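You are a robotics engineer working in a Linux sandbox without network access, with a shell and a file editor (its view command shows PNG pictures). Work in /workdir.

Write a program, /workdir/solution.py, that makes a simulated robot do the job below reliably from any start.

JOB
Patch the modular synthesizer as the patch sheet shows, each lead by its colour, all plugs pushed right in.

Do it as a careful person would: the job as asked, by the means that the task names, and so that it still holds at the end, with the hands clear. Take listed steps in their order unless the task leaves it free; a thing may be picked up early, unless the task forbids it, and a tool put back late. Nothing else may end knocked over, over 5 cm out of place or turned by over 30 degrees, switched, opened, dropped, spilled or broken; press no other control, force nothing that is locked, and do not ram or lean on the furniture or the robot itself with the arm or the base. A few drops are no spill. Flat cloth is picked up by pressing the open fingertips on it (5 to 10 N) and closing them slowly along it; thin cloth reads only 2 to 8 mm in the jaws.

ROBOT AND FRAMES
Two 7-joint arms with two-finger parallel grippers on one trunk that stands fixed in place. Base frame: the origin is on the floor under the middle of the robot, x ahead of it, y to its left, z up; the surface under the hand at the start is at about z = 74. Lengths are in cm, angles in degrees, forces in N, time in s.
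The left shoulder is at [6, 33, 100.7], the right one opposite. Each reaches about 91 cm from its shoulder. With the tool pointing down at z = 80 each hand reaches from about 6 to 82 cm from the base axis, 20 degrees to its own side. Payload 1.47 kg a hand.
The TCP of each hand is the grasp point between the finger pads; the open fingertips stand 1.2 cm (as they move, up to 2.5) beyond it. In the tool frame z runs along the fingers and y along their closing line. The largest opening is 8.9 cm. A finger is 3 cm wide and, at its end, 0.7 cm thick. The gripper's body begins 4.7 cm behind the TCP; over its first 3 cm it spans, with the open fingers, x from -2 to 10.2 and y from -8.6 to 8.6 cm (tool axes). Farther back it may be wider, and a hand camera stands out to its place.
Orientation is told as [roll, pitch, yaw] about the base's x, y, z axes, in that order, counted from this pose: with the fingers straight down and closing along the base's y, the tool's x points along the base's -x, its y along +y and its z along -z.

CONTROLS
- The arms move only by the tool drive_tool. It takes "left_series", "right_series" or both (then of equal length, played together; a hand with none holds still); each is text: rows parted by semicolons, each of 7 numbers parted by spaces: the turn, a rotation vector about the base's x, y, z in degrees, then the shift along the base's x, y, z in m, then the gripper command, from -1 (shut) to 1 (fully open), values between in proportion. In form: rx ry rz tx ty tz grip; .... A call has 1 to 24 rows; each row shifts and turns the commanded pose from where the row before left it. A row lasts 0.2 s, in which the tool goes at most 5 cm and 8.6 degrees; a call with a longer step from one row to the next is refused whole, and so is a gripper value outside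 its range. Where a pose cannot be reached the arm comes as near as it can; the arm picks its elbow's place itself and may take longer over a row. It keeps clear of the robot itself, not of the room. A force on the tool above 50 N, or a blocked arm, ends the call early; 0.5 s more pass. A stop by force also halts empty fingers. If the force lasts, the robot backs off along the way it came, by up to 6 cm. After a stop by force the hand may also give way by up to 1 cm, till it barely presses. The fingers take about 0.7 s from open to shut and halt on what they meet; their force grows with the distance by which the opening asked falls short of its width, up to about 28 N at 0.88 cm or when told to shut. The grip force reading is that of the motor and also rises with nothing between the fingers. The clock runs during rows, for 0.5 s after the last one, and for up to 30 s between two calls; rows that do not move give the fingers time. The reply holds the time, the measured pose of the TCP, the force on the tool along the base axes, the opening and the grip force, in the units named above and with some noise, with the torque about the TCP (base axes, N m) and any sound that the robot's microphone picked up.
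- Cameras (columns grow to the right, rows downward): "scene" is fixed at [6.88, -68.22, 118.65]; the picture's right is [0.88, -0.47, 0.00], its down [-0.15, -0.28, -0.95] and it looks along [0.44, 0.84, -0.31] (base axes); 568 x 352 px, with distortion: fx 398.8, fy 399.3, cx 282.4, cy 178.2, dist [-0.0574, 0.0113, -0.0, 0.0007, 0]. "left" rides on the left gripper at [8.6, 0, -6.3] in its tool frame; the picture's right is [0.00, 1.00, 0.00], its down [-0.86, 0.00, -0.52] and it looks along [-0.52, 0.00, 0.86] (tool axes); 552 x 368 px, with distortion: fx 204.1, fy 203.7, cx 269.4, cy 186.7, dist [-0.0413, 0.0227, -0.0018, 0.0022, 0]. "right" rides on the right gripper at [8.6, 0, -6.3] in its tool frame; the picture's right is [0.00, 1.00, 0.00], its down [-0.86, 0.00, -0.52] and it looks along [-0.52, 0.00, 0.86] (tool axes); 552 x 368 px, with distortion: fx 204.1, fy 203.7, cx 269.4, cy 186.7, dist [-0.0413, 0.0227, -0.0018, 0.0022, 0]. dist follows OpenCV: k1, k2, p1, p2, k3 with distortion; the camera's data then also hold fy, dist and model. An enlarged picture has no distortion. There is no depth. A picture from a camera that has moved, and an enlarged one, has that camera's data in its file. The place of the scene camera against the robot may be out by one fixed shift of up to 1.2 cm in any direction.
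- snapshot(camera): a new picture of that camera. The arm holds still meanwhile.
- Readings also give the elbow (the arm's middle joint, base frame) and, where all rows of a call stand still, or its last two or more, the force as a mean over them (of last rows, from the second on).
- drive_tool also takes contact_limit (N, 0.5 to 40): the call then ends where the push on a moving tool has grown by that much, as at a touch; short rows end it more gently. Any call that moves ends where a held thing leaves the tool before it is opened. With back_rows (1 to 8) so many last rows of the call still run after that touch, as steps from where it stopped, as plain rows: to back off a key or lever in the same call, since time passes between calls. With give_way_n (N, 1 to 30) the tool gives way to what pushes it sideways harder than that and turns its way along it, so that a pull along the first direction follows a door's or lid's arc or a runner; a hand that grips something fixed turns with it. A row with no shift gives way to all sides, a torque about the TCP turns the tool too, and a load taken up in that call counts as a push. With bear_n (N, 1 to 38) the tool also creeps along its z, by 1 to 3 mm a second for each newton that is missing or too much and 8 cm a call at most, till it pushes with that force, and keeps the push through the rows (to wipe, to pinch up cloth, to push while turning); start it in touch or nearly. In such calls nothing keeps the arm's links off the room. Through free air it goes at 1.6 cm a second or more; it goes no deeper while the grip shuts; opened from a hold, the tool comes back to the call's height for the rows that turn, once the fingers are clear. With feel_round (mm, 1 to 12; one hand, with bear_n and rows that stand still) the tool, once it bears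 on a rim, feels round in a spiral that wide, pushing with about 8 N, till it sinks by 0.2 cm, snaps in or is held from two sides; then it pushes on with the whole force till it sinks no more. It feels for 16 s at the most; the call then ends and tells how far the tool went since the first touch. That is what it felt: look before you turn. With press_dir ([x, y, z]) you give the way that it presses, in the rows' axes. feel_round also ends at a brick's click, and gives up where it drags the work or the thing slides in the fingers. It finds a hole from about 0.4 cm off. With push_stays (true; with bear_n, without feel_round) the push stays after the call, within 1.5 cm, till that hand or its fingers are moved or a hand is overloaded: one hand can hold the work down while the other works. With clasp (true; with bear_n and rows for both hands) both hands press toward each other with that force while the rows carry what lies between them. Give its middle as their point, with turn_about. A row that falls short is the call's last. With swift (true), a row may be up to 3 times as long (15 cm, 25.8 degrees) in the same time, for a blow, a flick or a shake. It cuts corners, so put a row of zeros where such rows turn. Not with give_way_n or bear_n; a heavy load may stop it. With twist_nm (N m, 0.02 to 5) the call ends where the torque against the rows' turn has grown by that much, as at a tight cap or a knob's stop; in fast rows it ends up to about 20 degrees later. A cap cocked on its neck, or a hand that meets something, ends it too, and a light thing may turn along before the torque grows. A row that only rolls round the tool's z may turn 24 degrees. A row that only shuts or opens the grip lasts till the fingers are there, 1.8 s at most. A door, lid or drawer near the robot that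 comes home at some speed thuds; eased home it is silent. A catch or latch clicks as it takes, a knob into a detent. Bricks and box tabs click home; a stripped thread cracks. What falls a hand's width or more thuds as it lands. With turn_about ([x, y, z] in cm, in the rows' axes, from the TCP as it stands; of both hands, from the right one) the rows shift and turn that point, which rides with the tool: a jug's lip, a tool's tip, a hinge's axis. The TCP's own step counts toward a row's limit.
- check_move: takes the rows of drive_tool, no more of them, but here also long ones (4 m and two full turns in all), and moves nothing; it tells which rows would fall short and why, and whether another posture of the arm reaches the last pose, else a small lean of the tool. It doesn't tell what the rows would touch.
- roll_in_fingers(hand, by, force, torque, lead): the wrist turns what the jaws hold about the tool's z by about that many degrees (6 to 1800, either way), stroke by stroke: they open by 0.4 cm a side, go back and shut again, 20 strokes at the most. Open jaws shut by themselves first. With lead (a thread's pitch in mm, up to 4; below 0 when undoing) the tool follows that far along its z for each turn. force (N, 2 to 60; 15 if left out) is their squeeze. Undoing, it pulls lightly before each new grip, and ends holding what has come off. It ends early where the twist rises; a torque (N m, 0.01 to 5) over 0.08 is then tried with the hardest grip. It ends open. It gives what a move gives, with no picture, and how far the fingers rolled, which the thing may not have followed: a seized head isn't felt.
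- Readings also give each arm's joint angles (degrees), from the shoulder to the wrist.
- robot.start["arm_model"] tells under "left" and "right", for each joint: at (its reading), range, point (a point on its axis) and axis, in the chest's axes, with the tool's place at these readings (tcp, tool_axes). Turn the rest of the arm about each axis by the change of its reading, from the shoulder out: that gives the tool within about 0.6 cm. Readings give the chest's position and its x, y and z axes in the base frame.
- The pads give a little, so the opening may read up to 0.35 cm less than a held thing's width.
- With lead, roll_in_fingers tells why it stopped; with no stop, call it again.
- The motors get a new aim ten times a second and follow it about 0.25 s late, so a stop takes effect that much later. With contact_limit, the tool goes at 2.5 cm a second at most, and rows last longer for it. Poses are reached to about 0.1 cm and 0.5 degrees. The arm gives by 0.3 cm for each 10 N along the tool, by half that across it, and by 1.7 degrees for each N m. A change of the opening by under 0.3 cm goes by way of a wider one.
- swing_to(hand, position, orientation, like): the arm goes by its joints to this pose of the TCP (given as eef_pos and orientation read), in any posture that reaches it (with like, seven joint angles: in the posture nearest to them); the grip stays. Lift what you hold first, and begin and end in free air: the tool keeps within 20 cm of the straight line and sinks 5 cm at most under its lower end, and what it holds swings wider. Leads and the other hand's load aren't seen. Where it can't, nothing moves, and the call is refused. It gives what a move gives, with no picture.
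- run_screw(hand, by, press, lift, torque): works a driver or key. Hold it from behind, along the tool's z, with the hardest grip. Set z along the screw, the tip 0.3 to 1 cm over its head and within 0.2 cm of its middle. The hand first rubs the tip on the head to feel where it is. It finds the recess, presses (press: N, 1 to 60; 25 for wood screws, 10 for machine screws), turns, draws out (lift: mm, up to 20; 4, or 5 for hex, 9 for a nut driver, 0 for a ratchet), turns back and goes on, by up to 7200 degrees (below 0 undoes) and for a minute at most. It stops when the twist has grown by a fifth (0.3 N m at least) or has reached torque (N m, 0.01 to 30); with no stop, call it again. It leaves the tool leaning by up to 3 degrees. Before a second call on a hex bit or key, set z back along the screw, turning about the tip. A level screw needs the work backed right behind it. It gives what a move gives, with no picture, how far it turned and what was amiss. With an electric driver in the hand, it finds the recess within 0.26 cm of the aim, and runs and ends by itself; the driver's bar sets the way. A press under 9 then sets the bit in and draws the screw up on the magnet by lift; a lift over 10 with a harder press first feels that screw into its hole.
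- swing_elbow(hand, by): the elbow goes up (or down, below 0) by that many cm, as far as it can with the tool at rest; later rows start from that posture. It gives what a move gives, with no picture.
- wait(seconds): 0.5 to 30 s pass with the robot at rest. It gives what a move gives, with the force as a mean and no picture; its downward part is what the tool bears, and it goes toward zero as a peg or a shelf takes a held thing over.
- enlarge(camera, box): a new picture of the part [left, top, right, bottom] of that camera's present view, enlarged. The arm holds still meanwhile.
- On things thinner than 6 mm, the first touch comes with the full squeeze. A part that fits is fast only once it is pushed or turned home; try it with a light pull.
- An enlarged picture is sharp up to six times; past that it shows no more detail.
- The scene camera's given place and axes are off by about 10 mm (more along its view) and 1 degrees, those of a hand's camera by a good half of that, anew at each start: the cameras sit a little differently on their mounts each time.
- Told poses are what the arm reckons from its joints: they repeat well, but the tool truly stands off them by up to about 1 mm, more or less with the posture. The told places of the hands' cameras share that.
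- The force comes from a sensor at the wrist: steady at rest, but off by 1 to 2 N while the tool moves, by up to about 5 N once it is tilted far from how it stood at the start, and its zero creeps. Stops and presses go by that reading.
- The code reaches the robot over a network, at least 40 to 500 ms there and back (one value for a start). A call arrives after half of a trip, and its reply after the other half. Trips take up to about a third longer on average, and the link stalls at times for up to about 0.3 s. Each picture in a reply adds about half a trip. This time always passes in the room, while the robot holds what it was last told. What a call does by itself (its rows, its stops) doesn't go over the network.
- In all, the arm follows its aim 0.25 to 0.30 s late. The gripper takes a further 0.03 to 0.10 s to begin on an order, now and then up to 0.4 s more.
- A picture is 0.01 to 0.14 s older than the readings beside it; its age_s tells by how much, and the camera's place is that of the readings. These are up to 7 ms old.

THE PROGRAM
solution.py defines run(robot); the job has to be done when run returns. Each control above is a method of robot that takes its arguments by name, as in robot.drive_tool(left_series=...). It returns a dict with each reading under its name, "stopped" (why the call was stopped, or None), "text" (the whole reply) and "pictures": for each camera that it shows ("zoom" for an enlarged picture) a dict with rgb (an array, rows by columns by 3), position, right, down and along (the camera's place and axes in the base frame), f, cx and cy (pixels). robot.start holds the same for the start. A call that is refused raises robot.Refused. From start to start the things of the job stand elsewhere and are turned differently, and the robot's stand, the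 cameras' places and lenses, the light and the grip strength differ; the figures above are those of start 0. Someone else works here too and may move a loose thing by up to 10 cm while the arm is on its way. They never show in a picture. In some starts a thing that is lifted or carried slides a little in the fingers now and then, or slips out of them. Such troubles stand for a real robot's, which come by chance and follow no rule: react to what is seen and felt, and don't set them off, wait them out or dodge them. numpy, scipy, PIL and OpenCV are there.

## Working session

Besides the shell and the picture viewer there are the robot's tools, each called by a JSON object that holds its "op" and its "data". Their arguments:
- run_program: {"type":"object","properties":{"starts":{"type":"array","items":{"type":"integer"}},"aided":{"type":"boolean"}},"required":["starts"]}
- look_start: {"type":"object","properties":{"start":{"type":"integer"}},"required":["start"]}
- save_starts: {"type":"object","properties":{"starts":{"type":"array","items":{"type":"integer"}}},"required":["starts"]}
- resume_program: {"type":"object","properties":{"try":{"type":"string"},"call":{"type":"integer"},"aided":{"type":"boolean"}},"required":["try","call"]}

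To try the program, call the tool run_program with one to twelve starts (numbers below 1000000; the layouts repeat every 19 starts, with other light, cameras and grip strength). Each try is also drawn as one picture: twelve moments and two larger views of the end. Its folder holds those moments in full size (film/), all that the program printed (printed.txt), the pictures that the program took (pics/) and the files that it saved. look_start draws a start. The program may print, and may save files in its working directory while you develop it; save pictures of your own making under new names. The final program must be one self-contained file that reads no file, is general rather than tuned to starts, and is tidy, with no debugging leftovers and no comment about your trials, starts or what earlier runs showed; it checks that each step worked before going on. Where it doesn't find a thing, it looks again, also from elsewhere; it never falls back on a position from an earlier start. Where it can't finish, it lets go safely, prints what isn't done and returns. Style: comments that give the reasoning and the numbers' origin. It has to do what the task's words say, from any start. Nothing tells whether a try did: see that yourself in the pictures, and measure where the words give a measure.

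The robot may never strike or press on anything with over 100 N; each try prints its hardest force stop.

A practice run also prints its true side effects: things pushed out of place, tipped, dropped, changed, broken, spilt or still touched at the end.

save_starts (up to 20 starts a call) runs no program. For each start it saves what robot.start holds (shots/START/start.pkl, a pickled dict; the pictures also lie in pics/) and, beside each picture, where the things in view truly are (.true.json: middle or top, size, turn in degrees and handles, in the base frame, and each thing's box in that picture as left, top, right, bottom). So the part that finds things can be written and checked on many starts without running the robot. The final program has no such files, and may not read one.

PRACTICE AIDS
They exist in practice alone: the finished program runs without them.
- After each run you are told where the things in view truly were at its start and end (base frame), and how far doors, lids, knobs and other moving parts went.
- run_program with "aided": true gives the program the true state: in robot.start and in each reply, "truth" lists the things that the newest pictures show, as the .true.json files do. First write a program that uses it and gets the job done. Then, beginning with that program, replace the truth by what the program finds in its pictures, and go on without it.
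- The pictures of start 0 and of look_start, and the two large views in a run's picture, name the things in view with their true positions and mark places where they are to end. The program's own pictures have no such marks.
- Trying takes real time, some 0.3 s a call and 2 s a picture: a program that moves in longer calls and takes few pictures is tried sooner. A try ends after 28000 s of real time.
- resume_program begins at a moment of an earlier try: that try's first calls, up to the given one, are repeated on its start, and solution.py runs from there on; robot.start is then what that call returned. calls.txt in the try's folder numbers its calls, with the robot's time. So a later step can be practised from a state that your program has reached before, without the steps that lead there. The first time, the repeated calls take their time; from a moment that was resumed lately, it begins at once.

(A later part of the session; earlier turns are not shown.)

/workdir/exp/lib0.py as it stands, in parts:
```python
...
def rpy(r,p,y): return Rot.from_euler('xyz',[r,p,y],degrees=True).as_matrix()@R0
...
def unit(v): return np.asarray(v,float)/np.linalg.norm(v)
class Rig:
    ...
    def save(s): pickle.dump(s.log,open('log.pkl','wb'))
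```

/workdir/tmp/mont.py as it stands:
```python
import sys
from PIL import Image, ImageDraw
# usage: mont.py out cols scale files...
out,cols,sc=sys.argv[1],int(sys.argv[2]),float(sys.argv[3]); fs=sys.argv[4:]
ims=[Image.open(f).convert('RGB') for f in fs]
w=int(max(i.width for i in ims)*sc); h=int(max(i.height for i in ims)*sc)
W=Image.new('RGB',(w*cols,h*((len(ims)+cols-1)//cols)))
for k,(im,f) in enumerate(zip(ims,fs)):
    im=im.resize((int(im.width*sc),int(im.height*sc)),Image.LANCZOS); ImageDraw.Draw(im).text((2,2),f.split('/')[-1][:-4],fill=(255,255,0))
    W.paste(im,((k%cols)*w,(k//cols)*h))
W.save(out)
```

{"op": "run_program", "data": {"starts": [0], "aided": true}}

```text
start 0: the program ran to its end; ended at 76 s after 70 calls; force stops 0; side effects: none; picture: runs/005_start0/film.png
truly, at the start (base frame, cm): yellow synth lead middle [41.3, 40.6, 74.3]; yellow mini plug middle [48.0, 46.1, 74.5], turned -66.0 degrees; yellow mini plug middle [50.8, 42.5, 74.5], turned -66.0 degrees; red synth lead middle [32.0, 13.6, 74.3]; red mini plug middle [41.1, 17.3, 74.5], turned -81.0 degrees; red mini plug middle [40.6, 12.7, 74.5], turned -81.0 degrees; blue synth lead middle [30.7, 1.6, 74.3]; blue mini plug middle [39.2, 3.3, 74.5], turned -94.0 degrees; blue mini plug middle [40.1, -1.2, 74.5], turned -94.0 degrees; green synth lead middle [42.2, -18.5, 74.3]; green mini plug middle [51.9, -19.5, 74.5], turned -109.0 degrees; green mini plug middle [49.4, -23.3, 74.5], turned -108.0 degrees; amplifier offset knob middle [51.7, -0.9, 85.9], turned to 25.0 degrees (shut -140.0, open 140.0); amplifier gain knob middle [51.8, 3.3, 85.9], turned to -40.0 degrees (shut -140.0, open 140.0); envelope decay knob middle [51.9, 8.7, 85.9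], turned to 70.0 degrees (shut -140.0, open 140.0); filter resonance knob middle [52.1, 14.1, 85.9], turned to 25.0 degrees (shut -140.0, open 140.0)
truly, at the end (base frame, cm): yellow synth lead middle [41.3, 40.6, 74.3]; yellow mini plug middle [48.0, 46.1, 74.5], turned -66.0 degrees; yellow mini plug middle [50.8, 42.5, 74.5], turned -66.0 degrees; red synth lead middle [32.0, 13.6, 74.3]; red mini plug middle [41.1, 17.3, 74.5], turned -81.0 degrees; red mini plug middle [40.6, 12.7, 74.5], turned -81.0 degrees; blue synth lead middle [30.7, 1.6, 74.3]; blue mini plug middle [39.2, 3.3, 74.5], turned -94.0 degrees; blue mini plug middle [40.1, -1.2, 74.5], turned -94.0 degrees; green synth lead middle [42.2, -18.5, 74.3]; green mini plug middle [51.9, -19.5, 74.5], turned -109.0 degrees; green mini plug middle [49.4, -23.3, 74.5], turned -108.0 degrees; filter resonance knob middle [52.1, 14.1, 85.9], turned to 25.0 degrees (shut -140.0, open 140.0); filter frequency knob middle [52.2, 18.2, 85.9], turned to -40.0 degrees (shut -140.0, open 140.0); envelope decay knob middle [51.9, 8.7, 85.9], turned to 70.0 degrees (shut -140.0, open 140.0); oscillator tune knob middle [52.4, 23.6, 85.9], turned to 25.0 degrees (shut -140.0, open 140.0)
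truly, parts that move: amplifier offset knob turns from -140 (shut) to 140 (open) degrees: 25 at the start, 25 to 25 on the way, 25 at the end; amplifier gain knob turns from -140 (shut) to 140 (open) degrees: -40 at the start, -40 to -40 on the way, -40 at the end; envelope decay knob turns from -140 (shut) to 140 (open) degrees: 70 at the start, 70 to 70 on the way, 70 at the end; filter resonance knob turns from -140 (shut) to 140 (open) degrees: 25 at the start, 25 to 25 on the way, 25 at the end; filter frequency knob turns from -140 (shut) to 140 (open) degrees: -40 at the start, -40 to -40 on the way, -40 at the end; oscillator tune knob turns from -140 (shut) to 140 (open) degrees: 25 at the start, 25 to 25 on the way, 25 at the end; lfo rate knob turns from -140 (shut) to 140 (open) degrees: -40 at the start, -40 to -40 on the way, -40 at the end
: the arm was blocked (forearm on something outside); the commanded pose is now the measured one
 right 5.9 [43.36, 4.98, 90.76] [-0.3, -35.0, 0.1] F [0.1, 0.1, 0.1] T [0.0, 0.01, 0.0] op 8.89 0.0 None
 right 8.3 [43.25, 14.99, 90.77] [0.1, -34.9, 0.1] F [0.0, -0.2, -0.1] T [0.02, -0.02, 0.02] op 8.89 0.0 None
 right 11.5 [43.47, 25.04, 90.82] [0.1, -34.9, 0.1] F [0.1, 0.1, -0.2] T [-0.02, -0.01, 0.0] op 8.89 0.1 None
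 right 15.0 [48.0, 15.02, 94.46] [0.0, -5.0, 0.0] F [0.1, 0.0, 0.0] T [0.01, 0.01, 0.0] op 8.89 0.0 None
 right 18.0 [45.66, 11.95, 93.54] [-0.2, -20.2, 34.8] F [0.1, 0.0, -0.1] T [0.01, -0.01, 0.0] op 8.89 0.2 None
 right 21.8 [45.64, 18.08, 93.52] [0.3, -20.0, -34.9] F [0.1, -0.1, 0.0] T [0.02, 0.01, 0.0] op 8.89 0.1 None
 right 25.0 [47.39, 6.58, 94.4] [-0.1, -10.2, -30.1] F [0.1, 0.0, -0.1] T [0.0, 0.01, -0.01] op 8.89 0.0 None
 right 29.6 [43.6, 1.23, 92.39] [0.1, -29.9, 30.0] F [0.1, -0.1, 0.1] T [0.02, 0.0, 0.01] op 8.89 0.1 None
 right 33.1 [44.15, 3.91, 90.3] [0.1, -34.7, 0.2] F [0.2, -0.1, -0.1] T [0.01, 0.01, 0.0] op 8.89 0.1 None
 right 35.5 [44.29, 12.93, 90.26] [-0.1, -35.1, -0.3] F [0.1, 0.1, -0.1] T [-0.01, -0.01, -0.01] op 8.89 0.1 None
 right 38.7 [36.4, 15.07, 94.72] [0.0, -35.2, 0.0] F [0.3, -0.2, 0.0] T [0.03, 0.02, 0.02] op 8.89 0.0 None
 left 46.5 [43.37, 4.96, 90.84] [-0.1, -35.0, 0.1] F [-0.1, 0.0, 0.1] T [-0.02, 0.01, 0.03] op 8.89 0.0 None
 left 48.9 [43.3, 14.97, 90.76] [0.0, -35.0, 0.1] F [0.2, -0.1, -0.1] T [-0.01, 0.03, 0.04] op 8.89 0.1 None
 left 51.3 [43.36, 25.06, 90.71] [0.0, -35.0, -0.1] F [0.1, -0.1, -0.1] T [-0.01, 0.02, 0.04] op 8.89 0.1 None
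 left 54.8 [48.07, 15.04, 94.46] [0.1, -4.8, -0.2] F [0.0, 0.0, 0.0] T [0.0, 0.0, 0.01] op 8.89 0.1 None
 left 58.6 [45.7, 11.83, 93.67] [-0.2, -20.1, 35.0] F [-0.2, -0.1, 0.0] T [0.01, -0.03, 0.02] op 8.89 0.0 None
 left 62.4 [45.59, 18.09, 93.49] [0.1, -20.0, -34.9] F [0.0, -0.1, 0.2] T [0.01, 0.02, 0.03] op 8.89 0.1 None
 left 64.8 [47.36, 26.46, 94.33] [0.1, -10.4, -30.1] F [-0.2, -0.1, -0.1] T [0.01, -0.02, 0.01] op 8.89 0.1 None
 left 68.5 [43.58, 21.27, 92.46] [0.0, -29.9, 30.1] F [0.0, 0.0, -0.1] T [-0.01, 0.0, 0.01] op 8.89 0.0 None
 left 71.3 [44.21, 28.04, 90.27] [-0.1, -34.9, -0.1] F [-0.1, 0.0, 0.1] T [-0.03, 0.02, 0.04] op 8.89 0.0 None
 left 73.7 [44.18, 19.94, 90.27] [-0.1, -35.0, 0.1] F [-0.2, 0.1, 0.0] T [-0.03, 0.0, 0.03] op 8.89 0.1 None
 left 76.1 [36.43, 15.08, 94.76] [-0.1, -35.0, 0.1] F [-0.1, -0.1, 0.2] T [0.0, 0.04, 0.05] op 8.89 0.0 None
```

```bash
cd /workdir; P=runs/005_start0/pics; python3 tmp/mont.py tmp/m.png 4 0.7 $(ls $P/*zoom.png | sed -n '1p;4p;5p;9p;11p;15p;20p;22p')
```

```text
(no output)
```

View /workdir/tmp/m.png

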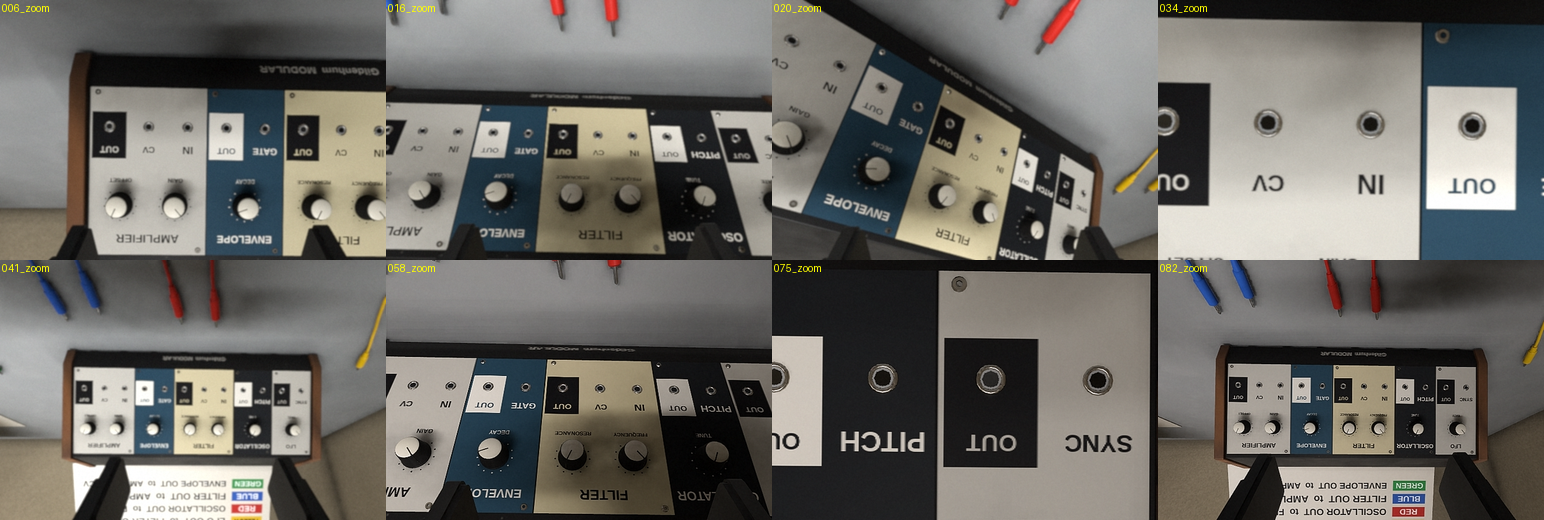

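```bash
cd /workdir; head -3 runs/005_start0/printed.txt; head -5 runs/005_start0/calls.txt; python3 -c "
import pickle
L=pickle.load(open('runs/005_start0/log.pkl','rb'))
for k in (0,1,2,11,12,13,21):
    s=L[k][2]; print(k,s['left_eef_pos'],s['left_joint angles'],s['left_elbow'],'|',s['right_eef_pos'],s['right_joint angles'],s['right_elbow'])
"; python3 tmp/mont.py tmp/m.png 3 1 runs/005_start0/film/0[015]*.png
```

```text
stopped stopped in row 6 (left hand): the arm was blocked (forearm on something outside); the commanded pose is now the measured one
 right 5.9 [43.36, 4.98, 90.76] [-0.3, -35.0, 0.1] F [0.1, 0.1, 0.1] T [0.0, 0.01, 0.0] op 8.89 0.0 None
 right 8.3 [43.25, 14.99, 90.77] [0.1, -34.9, 0.1] F [0.0, -0.2, -0.1] T [0.02, -0.02, 0.02] op 8.89 0.0 None
1 1.8 s drive_tool
2 3.2 s drive_tool
3 4.8 s drive_tool
4 5.9 s wait
5 6.0 s enlarge
0 [28.71, 40.87, 115.54] [58.9, -61.2, -30.1, 117.5, -29.8, 117.0, -151.2] [-3.92, 54.5, 118.81] | [43.36, 4.98, 90.76] [38.1, 6.5, 14.7, 127.1, -54.0, 36.6, -85.7] [11.77, -26.81, 129.21]
1 [28.7, 40.88, 115.56] [58.9, -61.2, -30.1, 117.5, -29.7, 117.0, -151.2] [-3.92, 54.5, 118.81] | [43.25, 14.99, 90.77] [44.3, 21.2, 17.8, 107.4, -53.9, 46.7, -83.6] [15.8, -21.21, 126.2]
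2 [28.68, 40.88, 115.57] [58.9, -61.2, -30.1, 117.5, -29.7, 116.9, -151.2] [-3.92, 54.5, 118.81] | [43.47, 25.04, 90.82] [52.4, 38.6, 18.5, 81.1, -53.1, 58.0, -86.4] [18.22, -14.4, 120.49]
11 [43.37, 4.96, 90.84] [65.9, -7.6, -23.9, 143.0, -59.9, 29.7, -88.6] [8.29, 33.1, 130.4] | [28.03, -24.88, 105.13] [29.0, -49.3, -5.5, 142.0, -4.2, 87.3, -154.5] [-10.19, -42.59, 123.81]
12 [43.3, 14.97, 90.76] [59.6, -21.8, -32.2, 154.8, -70.1, 27.7, -94.0] [5.01, 40.29, 129.6] | [28.03, -24.87, 105.13] [29.0, -49.3, -5.5, 142.0, -4.2, 87.3, -154.5] [-10.19, -42.59, 123.81]
13 [43.36, 25.06, 90.71] [47.8, -34.3, -41.4, 162.6, -76.2, 25.1, -109.1] [-0.31, 45.1, 127.1] | [28.03, -24.9, 105.12] [29.0, -49.4, -5.5, 142.0, -4.2, 87.3, -154.5] [-10.19, -42.59, 123.81]
21 [36.43, 15.08, 94.76] [69.1, -44.6, -27.9, 162.0, -62.7, 49.3, -96.3] [2.11, 50.01, 124.8] | [28.02, -24.9, 105.12] [29.0, -49.4, -5.6, 142.0, -4.2, 87.3, -154.5] [-10.22, -42.59, 123.7]
```

View /workdir/tmp/m.png

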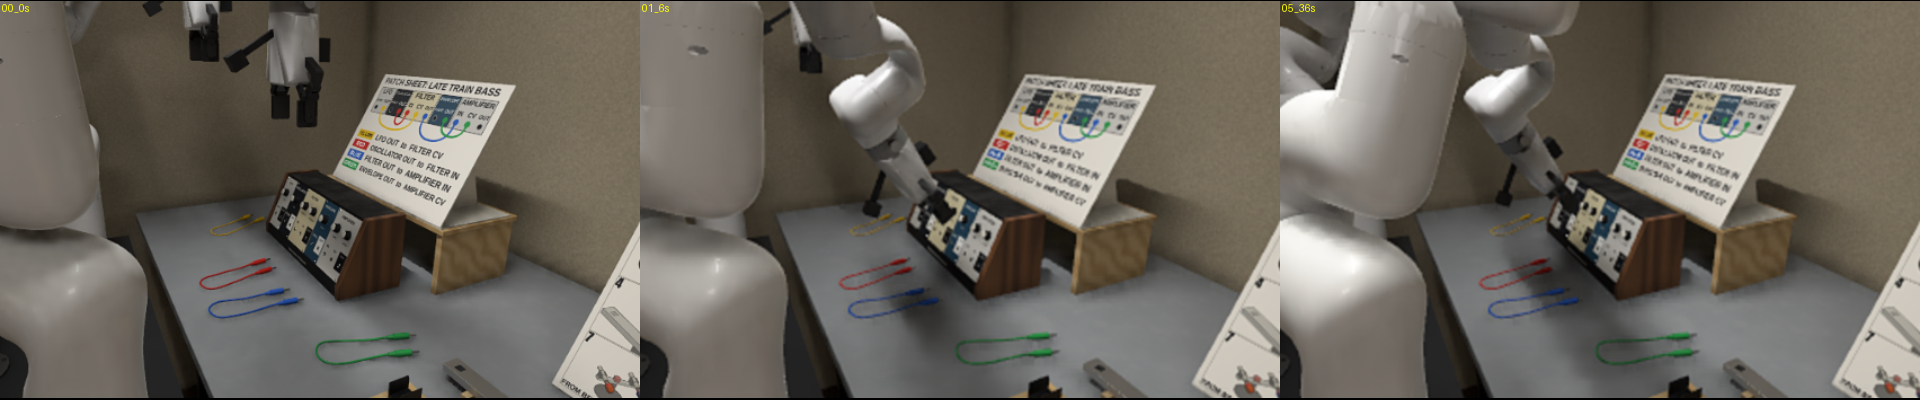

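```bash
cd /workdir; cat > tmp/top.py <<'E'
import pickle,numpy as np,cv2
from PIL import Image
def proj(p,X):
    Rc=np.array([p['right'],p['down'],p['along']]); q=(X-p['position'])@Rc.T
    z=np.maximum(q[...,2],1e-3); x=q[...,0]/z; y=q[...,1]/z
    if 'dist' in p:
        k1,k2,p1,p2,k3=p['dist']; r2=x*x+y*y; g=1+k1*r2+k2*r2*r2
        x,y=x*g+2*p1*x*y+p2*(r2+2*x*x), y*g+p1*(r2+2*y*y)+2*p2*x*y
        x=np.where(r2>4,99,x)
    return np.stack([p['f']*x+p['cx'],p.get('fy',p['f'])*y+p['cy']],-1)
if __name__=='__main__':
    s=3; tiles=[]
    for i in range(19):
        d=pickle.load(open(f'shots/{i}/start.pkl','rb'))
        xs=np.arange(95,5,-1/s); ys=np.arange(80,-60,-1/s)
        X=np.stack([*np.meshgrid(xs,ys,indexing='ij'),np.full((len(xs),len(ys)),74.)],-1)
        o=[]
        for c in('left','right'):
            uv=proj(d['pictures'][c],X).astype(np.float32); o.append(cv2.remap(d['pictures'][c]['rgb'],uv[...,0],uv[...,1],cv2.INTER_LINEAR))
        im=np.where((X[...,1:2]>-12),o[0],o[1]).astype(np.uint8).copy()
        for y in range(-60,81,20): cv2.putText(im,str(y),(int((80-y)*s),265),0,0.35,(255,255,0)); cv2.line(im,(int((80-y)*s),0),(int((80-y)*s),270),(255,255,0),1) if y in(60,) else None
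        for x in range(20,95,20): cv2.putText(im,str(x),(0,int((95-x)*s)),0,0.35,(0,255,255))
        cv2.putText(im,str(i),(390,20),0,0.6,(255,0,255),2)
        tiles.append(im); print(i,d['left_elbow'],d['left_joint angles'],d['right_elbow'])
    tiles.append(tiles[0]*0)
    Image.fromarray(np.vstack([np.hstack(tiles[k*4:k*4+4]) for k in range(5)])).save('tmp/m.png')
E
python3 tmp/top.py
```

```text
0 [2.51, 47.6, 126.39] [68.2, -39.1, -25.0, 109.5, -16.3, 106.3, -136.5] [7.11, -31.7, 130.41]
1 [-1.9, 42.4, 127.81] [44.3, -34.1, -13.0, 120.5, -7.3, 92.9, -146.8] [3.98, -38.41, 129.9]
2 [5.1, 35.5, 130.31] [49.0, -14.8, -10.4, 108.9, -2.7, 85.7, -140.7] [6.0, -48.51, 126.1]
3 [3.99, 38.11, 130.0] [53.5, -20.0, -16.0, 101.9, -5.5, 97.4, -142.3] [5.3, -49.7, 125.31]
4 [2.31, 39.39, 129.5] [49.8, -24.1, -14.2, 118.7, -5.8, 84.7, -142.7] [4.1, -38.81, 129.81]
5 [4.81, 36.19, 130.3] [50.6, -16.1, -12.6, 102.7, -3.5, 93.0, -141.6] [1.91, -46.2, 127.11]
6 [1.58, 38.99, 129.48] [45.9, -24.3, -11.8, 106.3, -4.9, 97.5, -145.5] [3.51, -39.9, 129.48]
7 [14.39, 8.1, 114.7] [-100.0, -68.4, 47.8, 115.4, 48.9, 114.1, 127.0] [6.7, -32.09, 130.4]
8 [3.58, 45.71, 127.49] [68.4, -34.5, -27.5, 117.5, -15.2, 93.8, -135.8] [3.92, -39.3, 129.7]
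9 [-0.2, 47.8, 125.79] [57.7, -41.2, -30.0, 116.0, -19.5, 100.6, -149.4] [4.89, -34.71, 130.41]
10 [-1.81, 41.42, 128.2] [38.3, -32.0, -19.5, 124.4, -10.2, 86.2, -157.7] [5.09, -34.7, 130.4]
11 [3.69, 37.61, 129.99] [49.9, -19.6, -13.5, 101.2, -4.5, 97.9, -143.4] [5.11, -40.39, 129.51]
12 [2.89, 41.39, 129.09] [52.2, -25.5, -31.5, 119.2, -13.1, 83.1, -155.2] [5.5, -33.08, 130.49]
13 [3.79, 36.61, 130.21] [46.1, -18.0, -10.4, 98.6, -3.3, 99.1, -144.3] [7.69, -44.4, 128.11]
14 [2.1, 37.6, 129.91] [42.7, -21.6, -8.0, 119.3, -2.9, 82.1, -144.2] [1.78, -46.81, 126.7]
15 [6.89, 41.38, 129.21] [76.9, -24.3, -32.0, 100.9, -12.8, 99.8, -135.0] [3.1, -42.71, 128.71]
16 [5.0, 39.82, 129.69] [63.8, -21.9, -24.1, 117.5, -8.8, 82.7, -137.6] [4.7, -38.41, 129.89]
17 [4.2, 36.49, 130.21] [48.4, -17.4, -10.8, 110.6, -3.2, 86.4, -141.7] [4.69, -43.39, 128.6]
18 [2.49, 47.49, 126.5] [67.5, -39.0, -25.5, 113.1, -16.1, 102.6, -136.4] [5.5, -34.18, 130.39]
```

View /workdir/tmp/m.png

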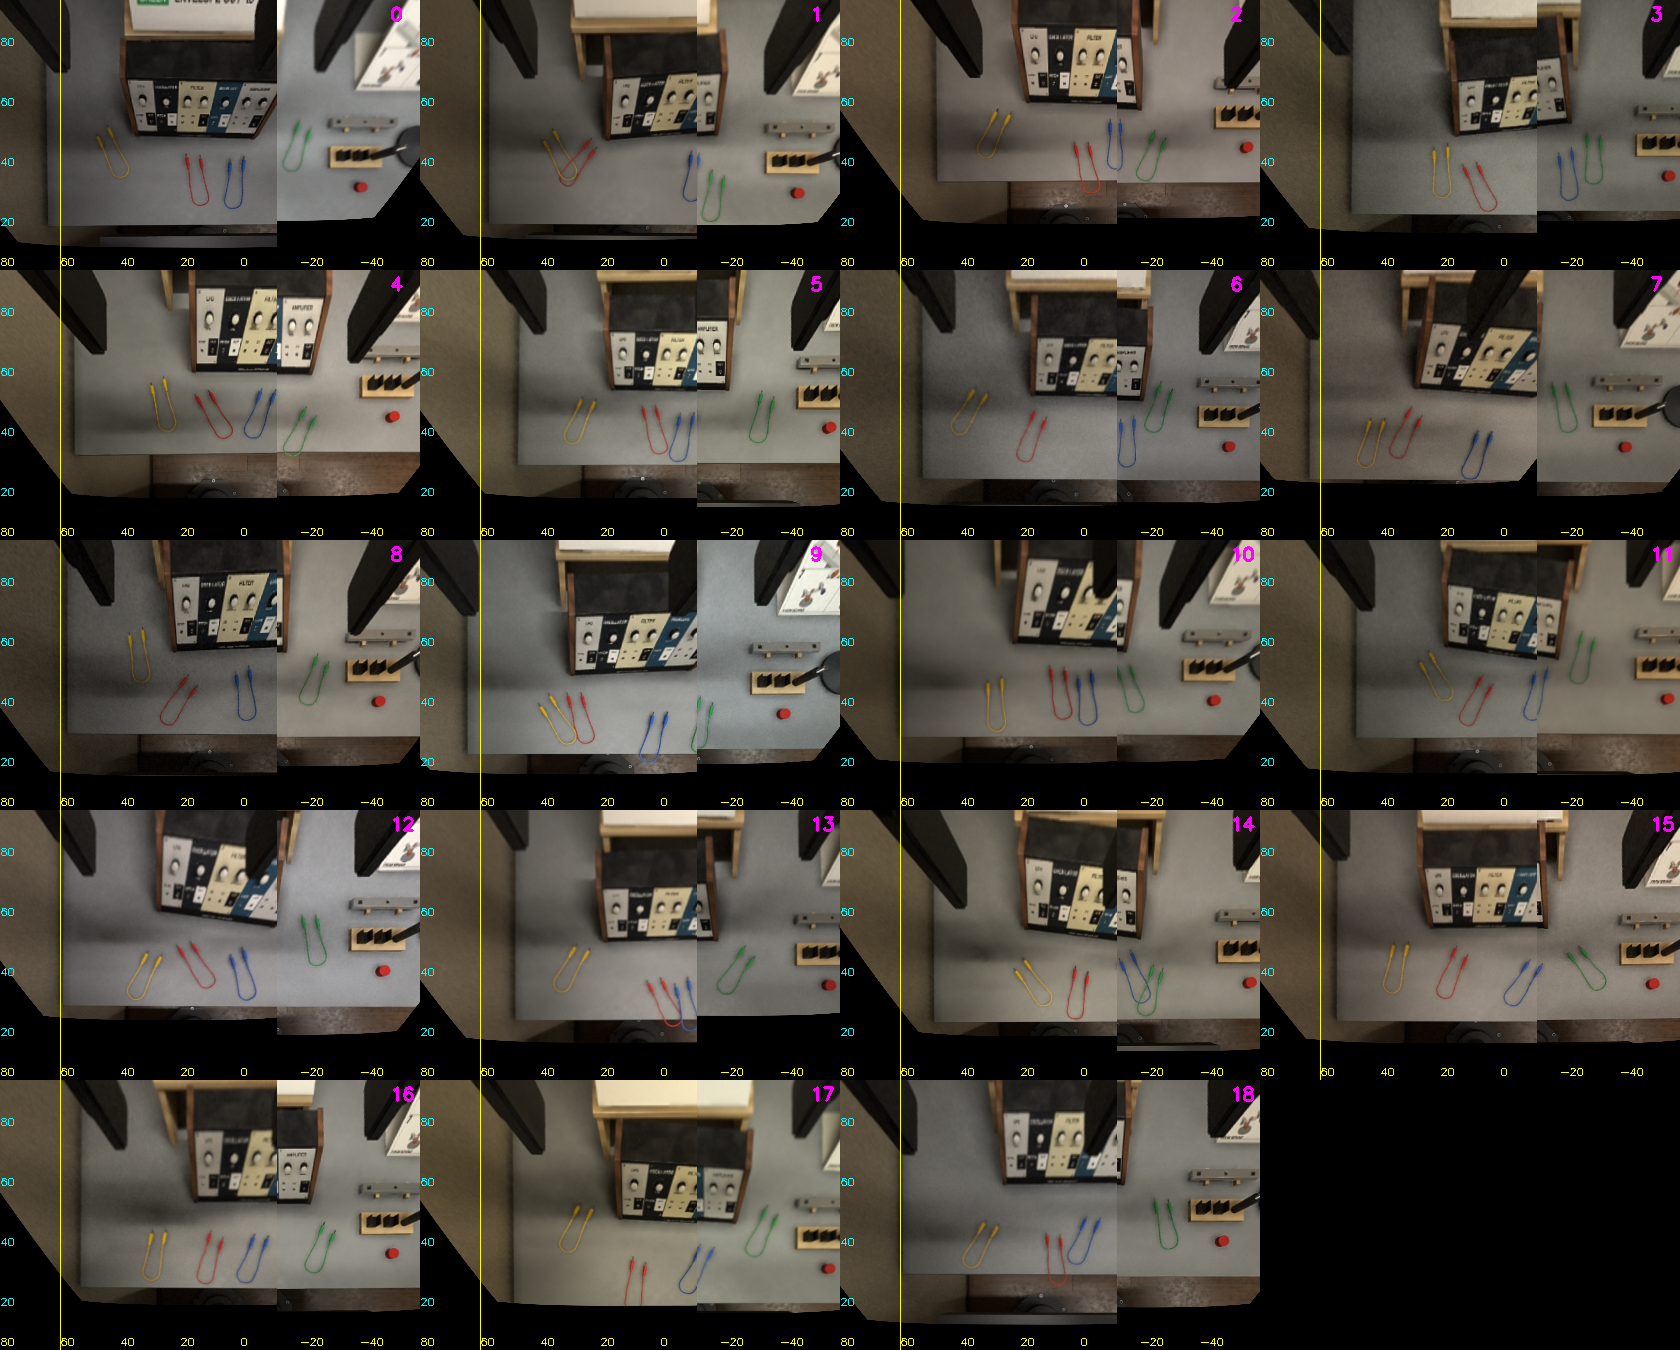

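```bash
cd /workdir; cat > tmp/ik.py <<'E'
import pickle,numpy as np,sys
from scipy.spatial.transform import Rotation as Rot
sys.path.insert(0,'exp'); from lib0 import *
d=pickle.load(open('shots/0/start.pkl','rb'))
def fk(h,q,d=d):
    m=d['arm_model'][h]; R=np.eye(3); t=np.array(d['chest position'],float); pts=[];axs=[]
    for p,a,q0,qq in zip(m['point'],m['axis'],m['at'],q):
        P=R@p+t; A=R@unit(a); pts.append(P); axs.append(A)
        D=Rot.from_rotvec(A*np.radians(qq-q0)).as_matrix(); R=D@R; t=D@(t-P)+P
    return R@m['tcp']+t, R@np.array(m['tool_axes']).T, np.array(pts),np.array(axs)
def follow(h,q,p1,R1,W=np.ones(7),n=20):
    q=np.array(q,float); p0,Ra,_,_=fk(h,q); rv=Rot.from_matrix(R1@Ra.T).as_rotvec()
    for k in range(1,n+1):
        pt=p0+(p1-p0)*k/n; Rt=Rot.from_rotvec(rv*k/n).as_matrix()@Ra
        for it in range(2):
            p,R,P,A=fk(h,q); J=np.vstack([np.cross(A,p-P).T,A.T]); e=np.r_[pt-p,Rot.from_matrix(Rt@R.T).as_rotvec()]
            q+=np.degrees(W*(np.linalg.pinv(J*W)@e))
    return q
if __name__=='__main__':
    L=pickle.load(open('runs/005_start0/log.pkl','rb'))
    np.set_printoptions(precision=1,suppress=True,linewidth=150)
    for h,rng in(('right',range(0,10)),('left',range(11,21))):
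        for k in rng:
            a,b=L[k][2],L[k+1][2]
            q=follow(h,a[h+'_joint angles'],np.array(b[h+'_eef_pos']),rpy(*b[h+'_orientation']))
            p,R,P,A=fk(h,b[h+'_joint angles'])
            print(h,np.array(b[h+'_joint angles']),q-b[h+'_joint angles'],p-b[h+'_eef_pos'],P[3]-b[h+'_elbow'])
    p,R,P,A=fk('left',L[0][2]['left_joint angles']); print(P,A.round(2))
E
python3 tmp/ik.py
```

```text
right [ 44.3  21.2  17.8 107.4 -53.9  46.7 -83.6] [ 0.3 -0.1 -0.4  0.1  0.3 -0.2 -0.2] [0.  0.1 0. ] [-0.  0. -0.]
right [ 52.4  38.6  18.5  81.1 -53.1  58.  -86.4] [ 0.1 -0.1 -0.2  0.1  0.2 -0.1 -0.1] [-0.1  0.1 -0. ] [-0. -0. -0.]
right [  29.3   35.3   29.9   76.9  -22.2   70.  -118.6] [-0.1 -0.1  0.1 -0.   0.   0.  -0. ] [-0.   0.  -0.1] [ 0.  -0.  -0.1]
right [  15.2   17.6   37.5  110.5  -26.1   38.3 -147. ] [ 0.1 -0.1 -0.2  0.   0.2 -0.1 -0.2] [-0.1  0.1 -0. ] [-0.1  0.  -0.1]
right [ 45.7  39.8  21.1  69.4 -34.   77.8 -73.8] [ 0.1 -0.1 -0.2  0.1  0.1 -0.1  0. ] [-0. -0. -0.] [-0.  0. -0.]
right [ 25.5  20.9  25.7  96.6 -21.1  64.2 -91.2] [ 0.3 -0.1 -0.4 -0.   0.1 -0.  -0. ] [-0.  0. -0.] [ 0.1  0.1 -0. ]
right [  16.5   -3.9   25.7  140.5  -18.2   14.5 -150.9] [ 0.  -0.1 -0.   0.1  0.1 -0.1 -0.1] [0. 0. 0.] [ 0.1 -0.  -0.1]
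right [ 18.9   7.2  32.2 128.  -57.5  35.9 -84.9] [ 0.3 -0.1 -0.3  0.1  0.2 -0.1 -0.1] [0.1 0.  0. ] [ 0.  -0.1 -0. ]
right [ 28.3  22.1  33.5 109.9 -61.   48.9 -80.4] [-0.1 -0.  -0.   0.1  0.1 -0.1 -0.1] [-0.   0.1  0. ] [ 0. -0. -0.]
right [ 32.4  15.2  38.7 111.4 -53.7  56.  -79.6] [-0.1  0.   0.2  0.  -0.1  0.1  0.1] [0. 0. 0.] [-0. -0. -0.]
left [ 59.6 -21.8 -32.2 154.8 -70.1  27.7 -94. ] [-1.9  0.3  1.8  0.1  0.8 -0.5 -0.5] [ 0.   0.  -0.1] [-0.  -0.1 -0.1]
left [  47.8  -34.3  -41.4  162.6  -76.2   25.1 -109.1] [ 0.9 -0.5 -0.9 -0.1 -0.3  0.7  0.1] [-0.  -0.1 -0. ] [-0.  0.  0.]
left [  86.4   -8.2  -60.6  126.2  -11.5   54.1 -147.9] [-0.2  0.   0.2 -0.1  0.   0.1 -0.1] [-0.  -0.  -0.1] [-0.  0. -0.]
left [ 79.3  -8.2 -42.3 131.4 -31.6  52.4 -89.1] [ 1.5 -0.3 -1.5 -0.1 -0.3  0.2  0.3] [-0.  -0.  -0.1] [ 0.  -0.  -0.1]
left [  83.4  -39.2  -62.5  145.   -46.2   42.9 -162.4] [-1.1  1.1  0.8  0.2  1.4 -0.9 -1. ] [ 0. -0. -0.] [ 0. -0.  0.]
left [  83.2  -43.   -66.8  136.2  -44.2   59.9 -168.5] [-2.2  2.9  1.1  0.3  3.1 -2.1 -2.3] [-0.  -0.  -0.1] [0. 0. 0.]
left [ 65.2 -25.4 -35.6 149.4 -56.4  50.6 -82.4] [ 0.5 -0.2 -0.5 -0.1 -0.1  0.4  0.1] [-0.  -0.1 -0. ] [ 0. -0. -0.]
left [  53.7  -39.5  -53.8  161.7  -82.9   29.  -111.7] [-0.1 -0.   0.1 -0.   0.2 -0.1 -0.2] [-0.   0.  -0.1] [ 0. -0. -0.]
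left [ 64.4 -29.4 -46.6 157.3 -79.1  29.9 -97.2] [ 0.  -0.1  0.1  0.  -0.   0.1  0. ] [ 0. -0. -0.] [-0. -0. -0.]
left [ 69.1 -44.6 -27.9 162.  -62.7  49.3 -96.3] [-0.3  0.1  0.2 -0.   0.1 -0.1 -0.2] [-0. -0. -0.] [ 0. -0.  0.]
[[  6.   33.  100.7]
 [  6.   33.  100.7]
 [ -7.3  55.  114.8]
 [ -3.9  54.5 118.8]
 [ 22.1  44.4 140.2]
 [ 22.1  44.4 140.2]
 [ 28.7  40.8 130.5]] [[ 0.   0.  -1. ]
 [ 0.9  0.5  0. ]
 [ 0.5 -0.8 -0.5]
 [ 0.6  0.7 -0.4]
 [-0.8  0.4 -0.5]
 [ 0.5  0.9  0. ]
 [ 0.  -0.   1. ]]
```

```bash
cd /workdir; cat > tmp/rect.py <<'E'
import pickle,numpy as np,cv2,sys
sys.path.insert(0,'tmp'); from top import proj
from PIL import Image
def frame(x,y,z,yaw,tilt=24):
    c,s=np.cos(np.radians(yaw)),np.sin(np.radians(yaw)); ct,st=np.cos(np.radians(tilt)),np.sin(np.radians(tilt))
    f=np.array([c,s,0]); return np.array([x,y,z]),np.array([[s,-c,0],f*st+[0,0,ct],-f*ct+[0,0,st]])
if __name__=='__main__':
    L=pickle.load(open('runs/005_start0/log.pkl','rb'))
    O,A=frame(50.4,14.6,79.8,-1.8); k=40; out=[]
    ss=np.arange(-21,21,1/k); us=np.arange(11,-7,-1/k)
    S,U=np.meshgrid(ss,us); X=O+S[...,None]*A[0]+U[...,None]*A[1]
    for i in(21,):
        uv=proj(L[i][1],X).astype(np.float32); im=cv2.remap(L[i][1]['rgb'],uv[...,0],uv[...,1],cv2.INTER_CUBIC)
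        im=np.clip(im*1.5,0,255).astype(np.uint8)
        for s in range(-21,21,3): cv2.line(im,((s+21)*k,0),((s+21)*k,20),(255,0,0)); cv2.putText(im,str(s),((s+21)*k,35),0,.5,(255,0,0))
        for u in range(-6,11): cv2.line(im,(0,(11-u)*k),(40,(11-u)*k),(255,0,0)); cv2.putText(im,str(u),(45,(11-u)*k),0,.5,(255,0,0))
        out.append(im)
    Image.fromarray(np.vstack(out)).save('tmp/m.png')
E
python3 tmp/rect.py
```

```text
(no output)
```

View /workdir/tmp/m.png

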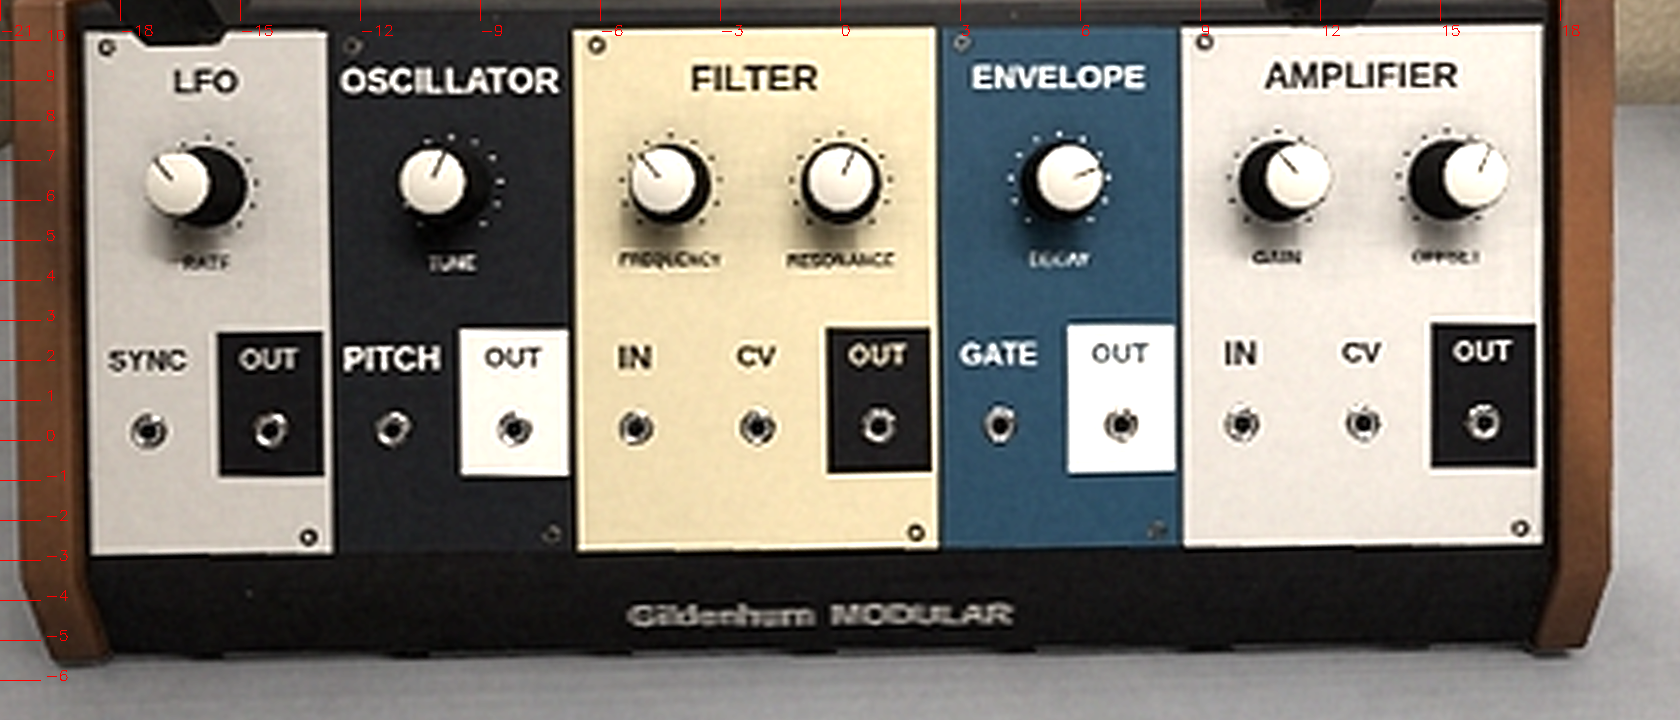

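```bash
cd /workdir; cat > tmp/ba.py <<'E'
import pickle,numpy as np,cv2,sys
sys.path.insert(0,'tmp'); from rect import frame
from scipy.spatial.transform import Rotation as Rot
from scipy.optimize import least_squares
from scipy.ndimage import map_coordinates, gaussian_filter1d
np.set_printoptions(precision=3,suppress=True,linewidth=170)
L=pickle.load(open('runs/005_start0/log.pkl','rb'))
JS=(np.arange(12)-5.5)*3
# marks: s,u,axis(0: edge at const s),polarity,param index, sign
M=[]
for s,pol in((-18,1),(-12,-1),(-6,1),(3,-1),(9,1),(18,-1)):
    for u in(-2,3.3,4.3,8.2,9.2)+((-0.5,0.7,1.9) if pol>0 else()): M.append((s,u,0,pol,0,pol))
for a,b in((-18,-12),(-6,3),(9,18)):
    for s in np.arange(a+.8,b,1.5): M+= [(s,-3.,1,1,1,1),(s,9.85,1,-1,2,1)]
for j,pol in((1,-1),(3,1),(6,-1),(8,1),(11,-1)):
    for u in(-.5,.7,1.9): M.append((JS[j]-1.3,u,0,pol,3,1))
    for ds in(-.65,.65): M+=[(JS[j]+ds,-1.1,1,pol,4,1),(JS[j]+ds,2.45,1,-pol,5,1)]
M=np.array(M); ax=M[:,2].astype(int); pi=M[:,4].astype(int)
def cam(p,m):
    Rc=np.array([p['right'],p['down'],p['along']]); U,_,V=np.linalg.svd(Rc); Rc=U@V
    return p['position']+m[:3]@Rc, Rot.from_rotvec(m[3:],degrees=True).as_matrix()@Rc
def pj(p,m,X):
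    c,R=cam(p,m); q=(X-c)@R.T; return p['f']*q[...,:2]/q[...,2:]+[p['cx'],p['cy']]
def bp(p,m,uv,O,A,h=0):
    c,R=cam(p,m); d=np.c_[(uv-[p['cx'],p['cy']])/p['f'],np.ones(len(uv))]@R; c=A@(c-O); d=d@A.T
    return (c+d*((h-c[2])/d[:,2])[:,None])[:,:2]
def unpack(x): return frame(*x[:5]),{'right':x[5:11],'left':x[11:17]},x[17:23]
def measure(p,m,O,A,rng):
    g=p['rgb'].astype(float).mean(2); t=np.linspace(-rng,rng,41); al=np.linspace(-.35,.35,7)
    n=np.eye(2)[ax]; e=n[:,::-1]
    P=M[:,None,None,:2]+n[:,None,None]*t[:,None,None]+e[:,None,None]*al[:,None]
    uv=pj(p,m,O+P@A[:2]); H,W=g.shape
    ok=((uv>1)&(uv<[W-2,H-2])).all((1,2,3))
    pr=map_coordinates(g,[uv[...,1],uv[...,0]],order=1).mean(2)
    gr=gaussian_filter1d(pr,2,axis=1,order=1)*M[:,3:4]; k=gr[:,2:-2].argmax(1)+2; i=np.arange(len(M))
    a,b,c=gr[i,k-1],gr[i,k],gr[i,k+1]; off=t[k]+(t[1]-t[0])*.5*(a-c)/np.minimum(a-2*b+c,-1e-9)
    ok&=(k>2)&(k<38)&((pr[:,-1]-pr[:,0])*M[:,3]>20)
    return np.flatnonzero(ok),pj(p,m,O+(M[:,:2]+n*off[:,None])@A[:2])[ok]
if __name__=='__main__':
  x=np.r_[50.4,14.9,79.9,-1.8,24,np.zeros(18)]
  for rng in(1,1,.6,.4,.3,.3):
    (O,A),mm,dm=unpack(x); obs=[measure(l[1],mm[l[0]],O,A,rng) for l in L]
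    def res(x,split=False):
        (O,A),mm,dm=unpack(x); out=[]
        for l,(i,uv) in zip(L,obs):
            su=bp(l[1],mm[l[0]],uv,O,A); out.append(su[np.arange(len(i)),ax[i]]-M[i,ax[i]]-dm[pi[i]]*M[i,5])
        return out if split else np.r_[np.concatenate(out),x[5:17]*.02,dm[1]*10]
    x=least_squares(res,x,loss='soft_l1',f_scale=rng/6).x; print(rng,x)
  for l,(i,uv),r in zip(L,obs,res(x,True)): print(l[0],len(i),'ds %.3f du %.3f sd %.3f %.3f'%(np.median(r[ax[i]==0]),np.median(r[ax[i]==1]),r[ax[i]==0].std(),r[ax[i]==1].std()))
  np.save('tmp/x0.npy',x)
E
python3 tmp/ba.py
```

```text
1 [50.331 14.691 80.274 -1.809 23.883 -0.33  -0.136 -1.471 -0.184  0.011 -0.098 -0.358  0.306  0.049 -0.429  0.26  -0.364  0.029 -0.     0.044 -0.005  0.011  0.057]
1 [50.33  14.689 80.257 -1.781 24.018 -0.348 -0.147 -1.468 -0.201 -0.017 -0.091 -0.354  0.296  0.064 -0.448  0.273 -0.349  0.029  0.     0.046  0.     0.014  0.052]
0.6 [50.33  14.691 80.261 -1.784 24.01  -0.348 -0.144 -1.464 -0.204 -0.019 -0.095 -0.354  0.287  0.059 -0.427  0.272 -0.347  0.023  0.     0.045 -0.     0.011  0.048]
0.4 [50.33  14.691 80.268 -1.784 24.05  -0.35  -0.153 -1.464 -0.183 -0.023 -0.098 -0.354  0.279  0.054 -0.404  0.273 -0.346  0.02  -0.     0.042 -0.001  0.006  0.044]
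0.3 [50.33  14.69  80.269 -1.79  24.053 -0.349 -0.152 -1.465 -0.183 -0.018 -0.098 -0.352  0.275  0.053 -0.397  0.28  -0.343  0.019  0.     0.04  -0.001  0.004  0.043]
0.3 [50.33  14.69  80.269 -1.79  24.053 -0.349 -0.153 -1.465 -0.183 -0.018 -0.098 -0.352  0.275  0.053 -0.397  0.28  -0.343  0.019 -0.     0.04  -0.001  0.004  0.043]
right 50 ds 0.006 du -0.032 sd 0.055 0.023
right 58 ds -0.018 du -0.034 sd 0.027 0.025
right 54 ds -0.024 du -0.051 sd 0.025 0.026
right 74 ds -0.021 du 0.021 sd 0.049 0.036
right 67 ds -0.018 du 0.008 sd 0.051 0.036
right 70 ds -0.002 du -0.026 sd 0.036 0.036
right 51 ds 0.020 du 0.016 sd 0.026 0.033
right 85 ds 0.006 du 0.019 sd 0.070 0.037
right 19 ds -0.011 du 0.023 sd 0.010 0.013
right 18 ds -0.017 du -0.003 sd 0.018 0.010
right 100 ds 0.004 du -0.036 sd 0.057 0.059
left 45 ds 0.053 du 0.015 sd 0.035 0.012
left 49 ds 0.009 du 0.007 sd 0.017 0.014
left 54 ds -0.023 du 0.016 sd 0.018 0.015
left 61 ds 0.035 du -0.076 sd 0.034 0.017
left 66 ds 0.003 du -0.035 sd 0.025 0.012
left 63 ds -0.002 du -0.002 sd 0.020 0.016
left 69 ds -0.005 du 0.008 sd 0.021 0.016
left 55 ds 0.006 du 0.036 sd 0.017 0.012
left 14 ds -0.067 du 0.027 sd 0.004 0.007
left 9 ds -0.027 du 0.034 sd 0.018 0.005
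left 99 ds 0.004 du 0.014 sd 0.023 0.027
```

```bash
cd /workdir; cat > tmp/ba2.py <<'E'
import sys; sys.path.insert(0,'tmp')
from ba import *
from PIL import Image
x=np.load('tmp/x0.npy'); (O,A),mm,dm=unpack(x); obs=[measure(l[1],mm[l[0]],O,A,.3) for l in L]
def res(x,split=False):
    (O,A),mm,dm=unpack(x); out=[]
    for l,(i,uv) in zip(L,obs):
        k=int(l[0]=='left'); p=dict(l[1]); p['f']*=1+x[23+k]; px=np.linalg.norm(p['position']-O)/p['f']
        su=bp(p,mm[l[0]],uv,O,A); out.append(su[np.arange(len(i)),ax[i]]-M[i,ax[i]]-dm[pi[i]]*M[i,5]-x[25+k]*px*M[i,3])
    return out if split else np.r_[np.concatenate(out),x[5:17]*.02,(dm[4]+0)*10]
x=least_squares(res,np.r_[x,0,0,0,0],loss='soft_l1',f_scale=.05).x; print(x)
print([ (round(r[ax[i]==0].std(),3),round(r[ax[i]==1].std(),3)) for (i,uv),r in zip(obs,res(x,True))])
# per picture pose, then hole centres
(O,A),mm,dm=unpack(x); rows=[];tiles=[]
for n,(l,(i,uv)) in enumerate(zip(L,obs)):
    k=int(l[0]=='left'); p=l[1]; px=np.linalg.norm(p['position']-O)/p['f']
    def r1(m): 
        su=bp(p,m,uv,O,A); return np.r_[su[np.arange(len(i)),ax[i]]-M[i,ax[i]]-dm[pi[i]]*M[i,5]-x[25+k]*px*M[i,3],(m-mm[l[0]])*.05]
    m=least_squares(r1,mm[l[0]],loss='soft_l1',f_scale=.02).x
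    t=np.linspace(-.6,.6,61); S,U=np.meshgrid(t,-t); c,_=cam(p,m)
    for j in range(12):
        uvj=pj(p,m,O+(S+JS[j])[...,None]*A[0]+U[...,None]*A[1])
        if not((uvj>1)&(uvj<[550,366])).all(): continue
        g=map_coordinates(p['rgb'].astype(float).mean(2),[uvj[...,1],uvj[...,0]],order=1)
        rr=np.hypot(S,U)[15:46,15:46]; T=(np.clip((rr-.17)/.04,0,1)).astype(np.float32)
        sc=cv2.matchTemplate(g.astype(np.float32),T,cv2.TM_CCOEFF_NORMED,mask=(rr<.28).astype(np.float32)); a,b=np.unravel_index(sc.argmax(),sc.shape)
        d=A@(c-O)-[JS[j],0,0]; rows.append((j,(b-15)*.02,-(a-15)*.02,d[0]/d[2],d[1]/d[2],sc.max()))
        if n in(3,8,14,19,20) and j in(1,4,8,9): tiles.append(cv2.resize(g,None,fx=2,fy=2))
rows=np.array(rows); rows=rows[rows[:,5]>.6]; print(len(rows),'s',np.polyfit(rows[:,3],rows[:,1],1),'u',np.polyfit(rows[:,4],rows[:,2],1))
print([round(np.median(rows[rows[:,0]==j,1]),3) for j in range(12)],[round(np.median(rows[rows[:,0]==j,2]),3) for j in range(12)])
Image.fromarray(np.hstack(tiles).astype(np.uint8)).save('tmp/m.png')
for nm,P in(('offset',[52.3,-1.0,85.6]),('gain',[52.4,3.2,85.6]),('decay',[52.6,8.6,85.6]),('res',[52.8,14,85.6]),('handle',[51.5,-.9,85.9])): print(nm,A@(np.array(P)-O))
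E
python3 tmp/ba2.py
```

```text
[50.341 14.699 80.254 -1.752 24.033 -0.354 -0.142 -1.599 -0.222 -0.05  -0.077 -0.349  0.26   0.054 -0.378  0.264 -0.324  0.044  0.019  0.012 -0.003  0.     0.045  0.005
  0.001 -0.694 -0.063]
[(np.float64(0.051), np.float64(0.011)), (np.float64(0.019), np.float64(0.009)), (np.float64(0.013), np.float64(0.009)), (np.float64(0.027), np.float64(0.016)), (np.float64(0.028), np.float64(0.015)), (np.float64(0.02), np.float64(0.016)), (np.float64(0.013), np.float64(0.01)), (np.float64(0.051), np.float64(0.015)), (np.float64(0.005), np.float64(0.005)), (np.float64(0.006), np.float64(0.005)), (np.float64(0.024), np.float64(0.021)), (np.float64(0.028), np.float64(0.008)), (np.float64(0.011), np.float64(0.008)), (np.float64(0.011), np.float64(0.01)), (np.float64(0.024), np.float64(0.02)), (np.float64(0.017), np.float64(0.014)), (np.float64(0.009), np.float64(0.015)), (np.float64(0.015), np.float64(0.015)), (np.float64(0.01), np.float64(0.007)), (np.float64(0.013), np.float64(0.002)), (np.float64(0.003), np.float64(0.001)), (np.float64(0.021), np.float64(0.023))]
176 s [-0.022  0.011] u [-0.025  0.048]
[np.float64(0.01), np.float64(0.0), np.float64(0.0), np.float64(0.01), np.float64(0.01), np.float64(0.0), np.float64(0.0), np.float64(0.01), np.float64(0.02), np.float64(0.02), np.float64(0.02), np.float64(0.02)] [np.float64(0.04), np.float64(0.04), np.float64(0.04), np.float64(0.04), np.float64(0.04), np.float64(0.04), np.float64(0.04), np.float64(0.04), np.float64(0.04), np.float64(0.04), np.float64(0.04), np.float64(0.04)]
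offset [15.632  5.875 -0.049]
gain [11.431  5.864 -0.023]
decay [ 6.027  5.878 -0.055]
res [ 0.624  5.892 -0.087]
handle [15.556  5.823  0.806]
```

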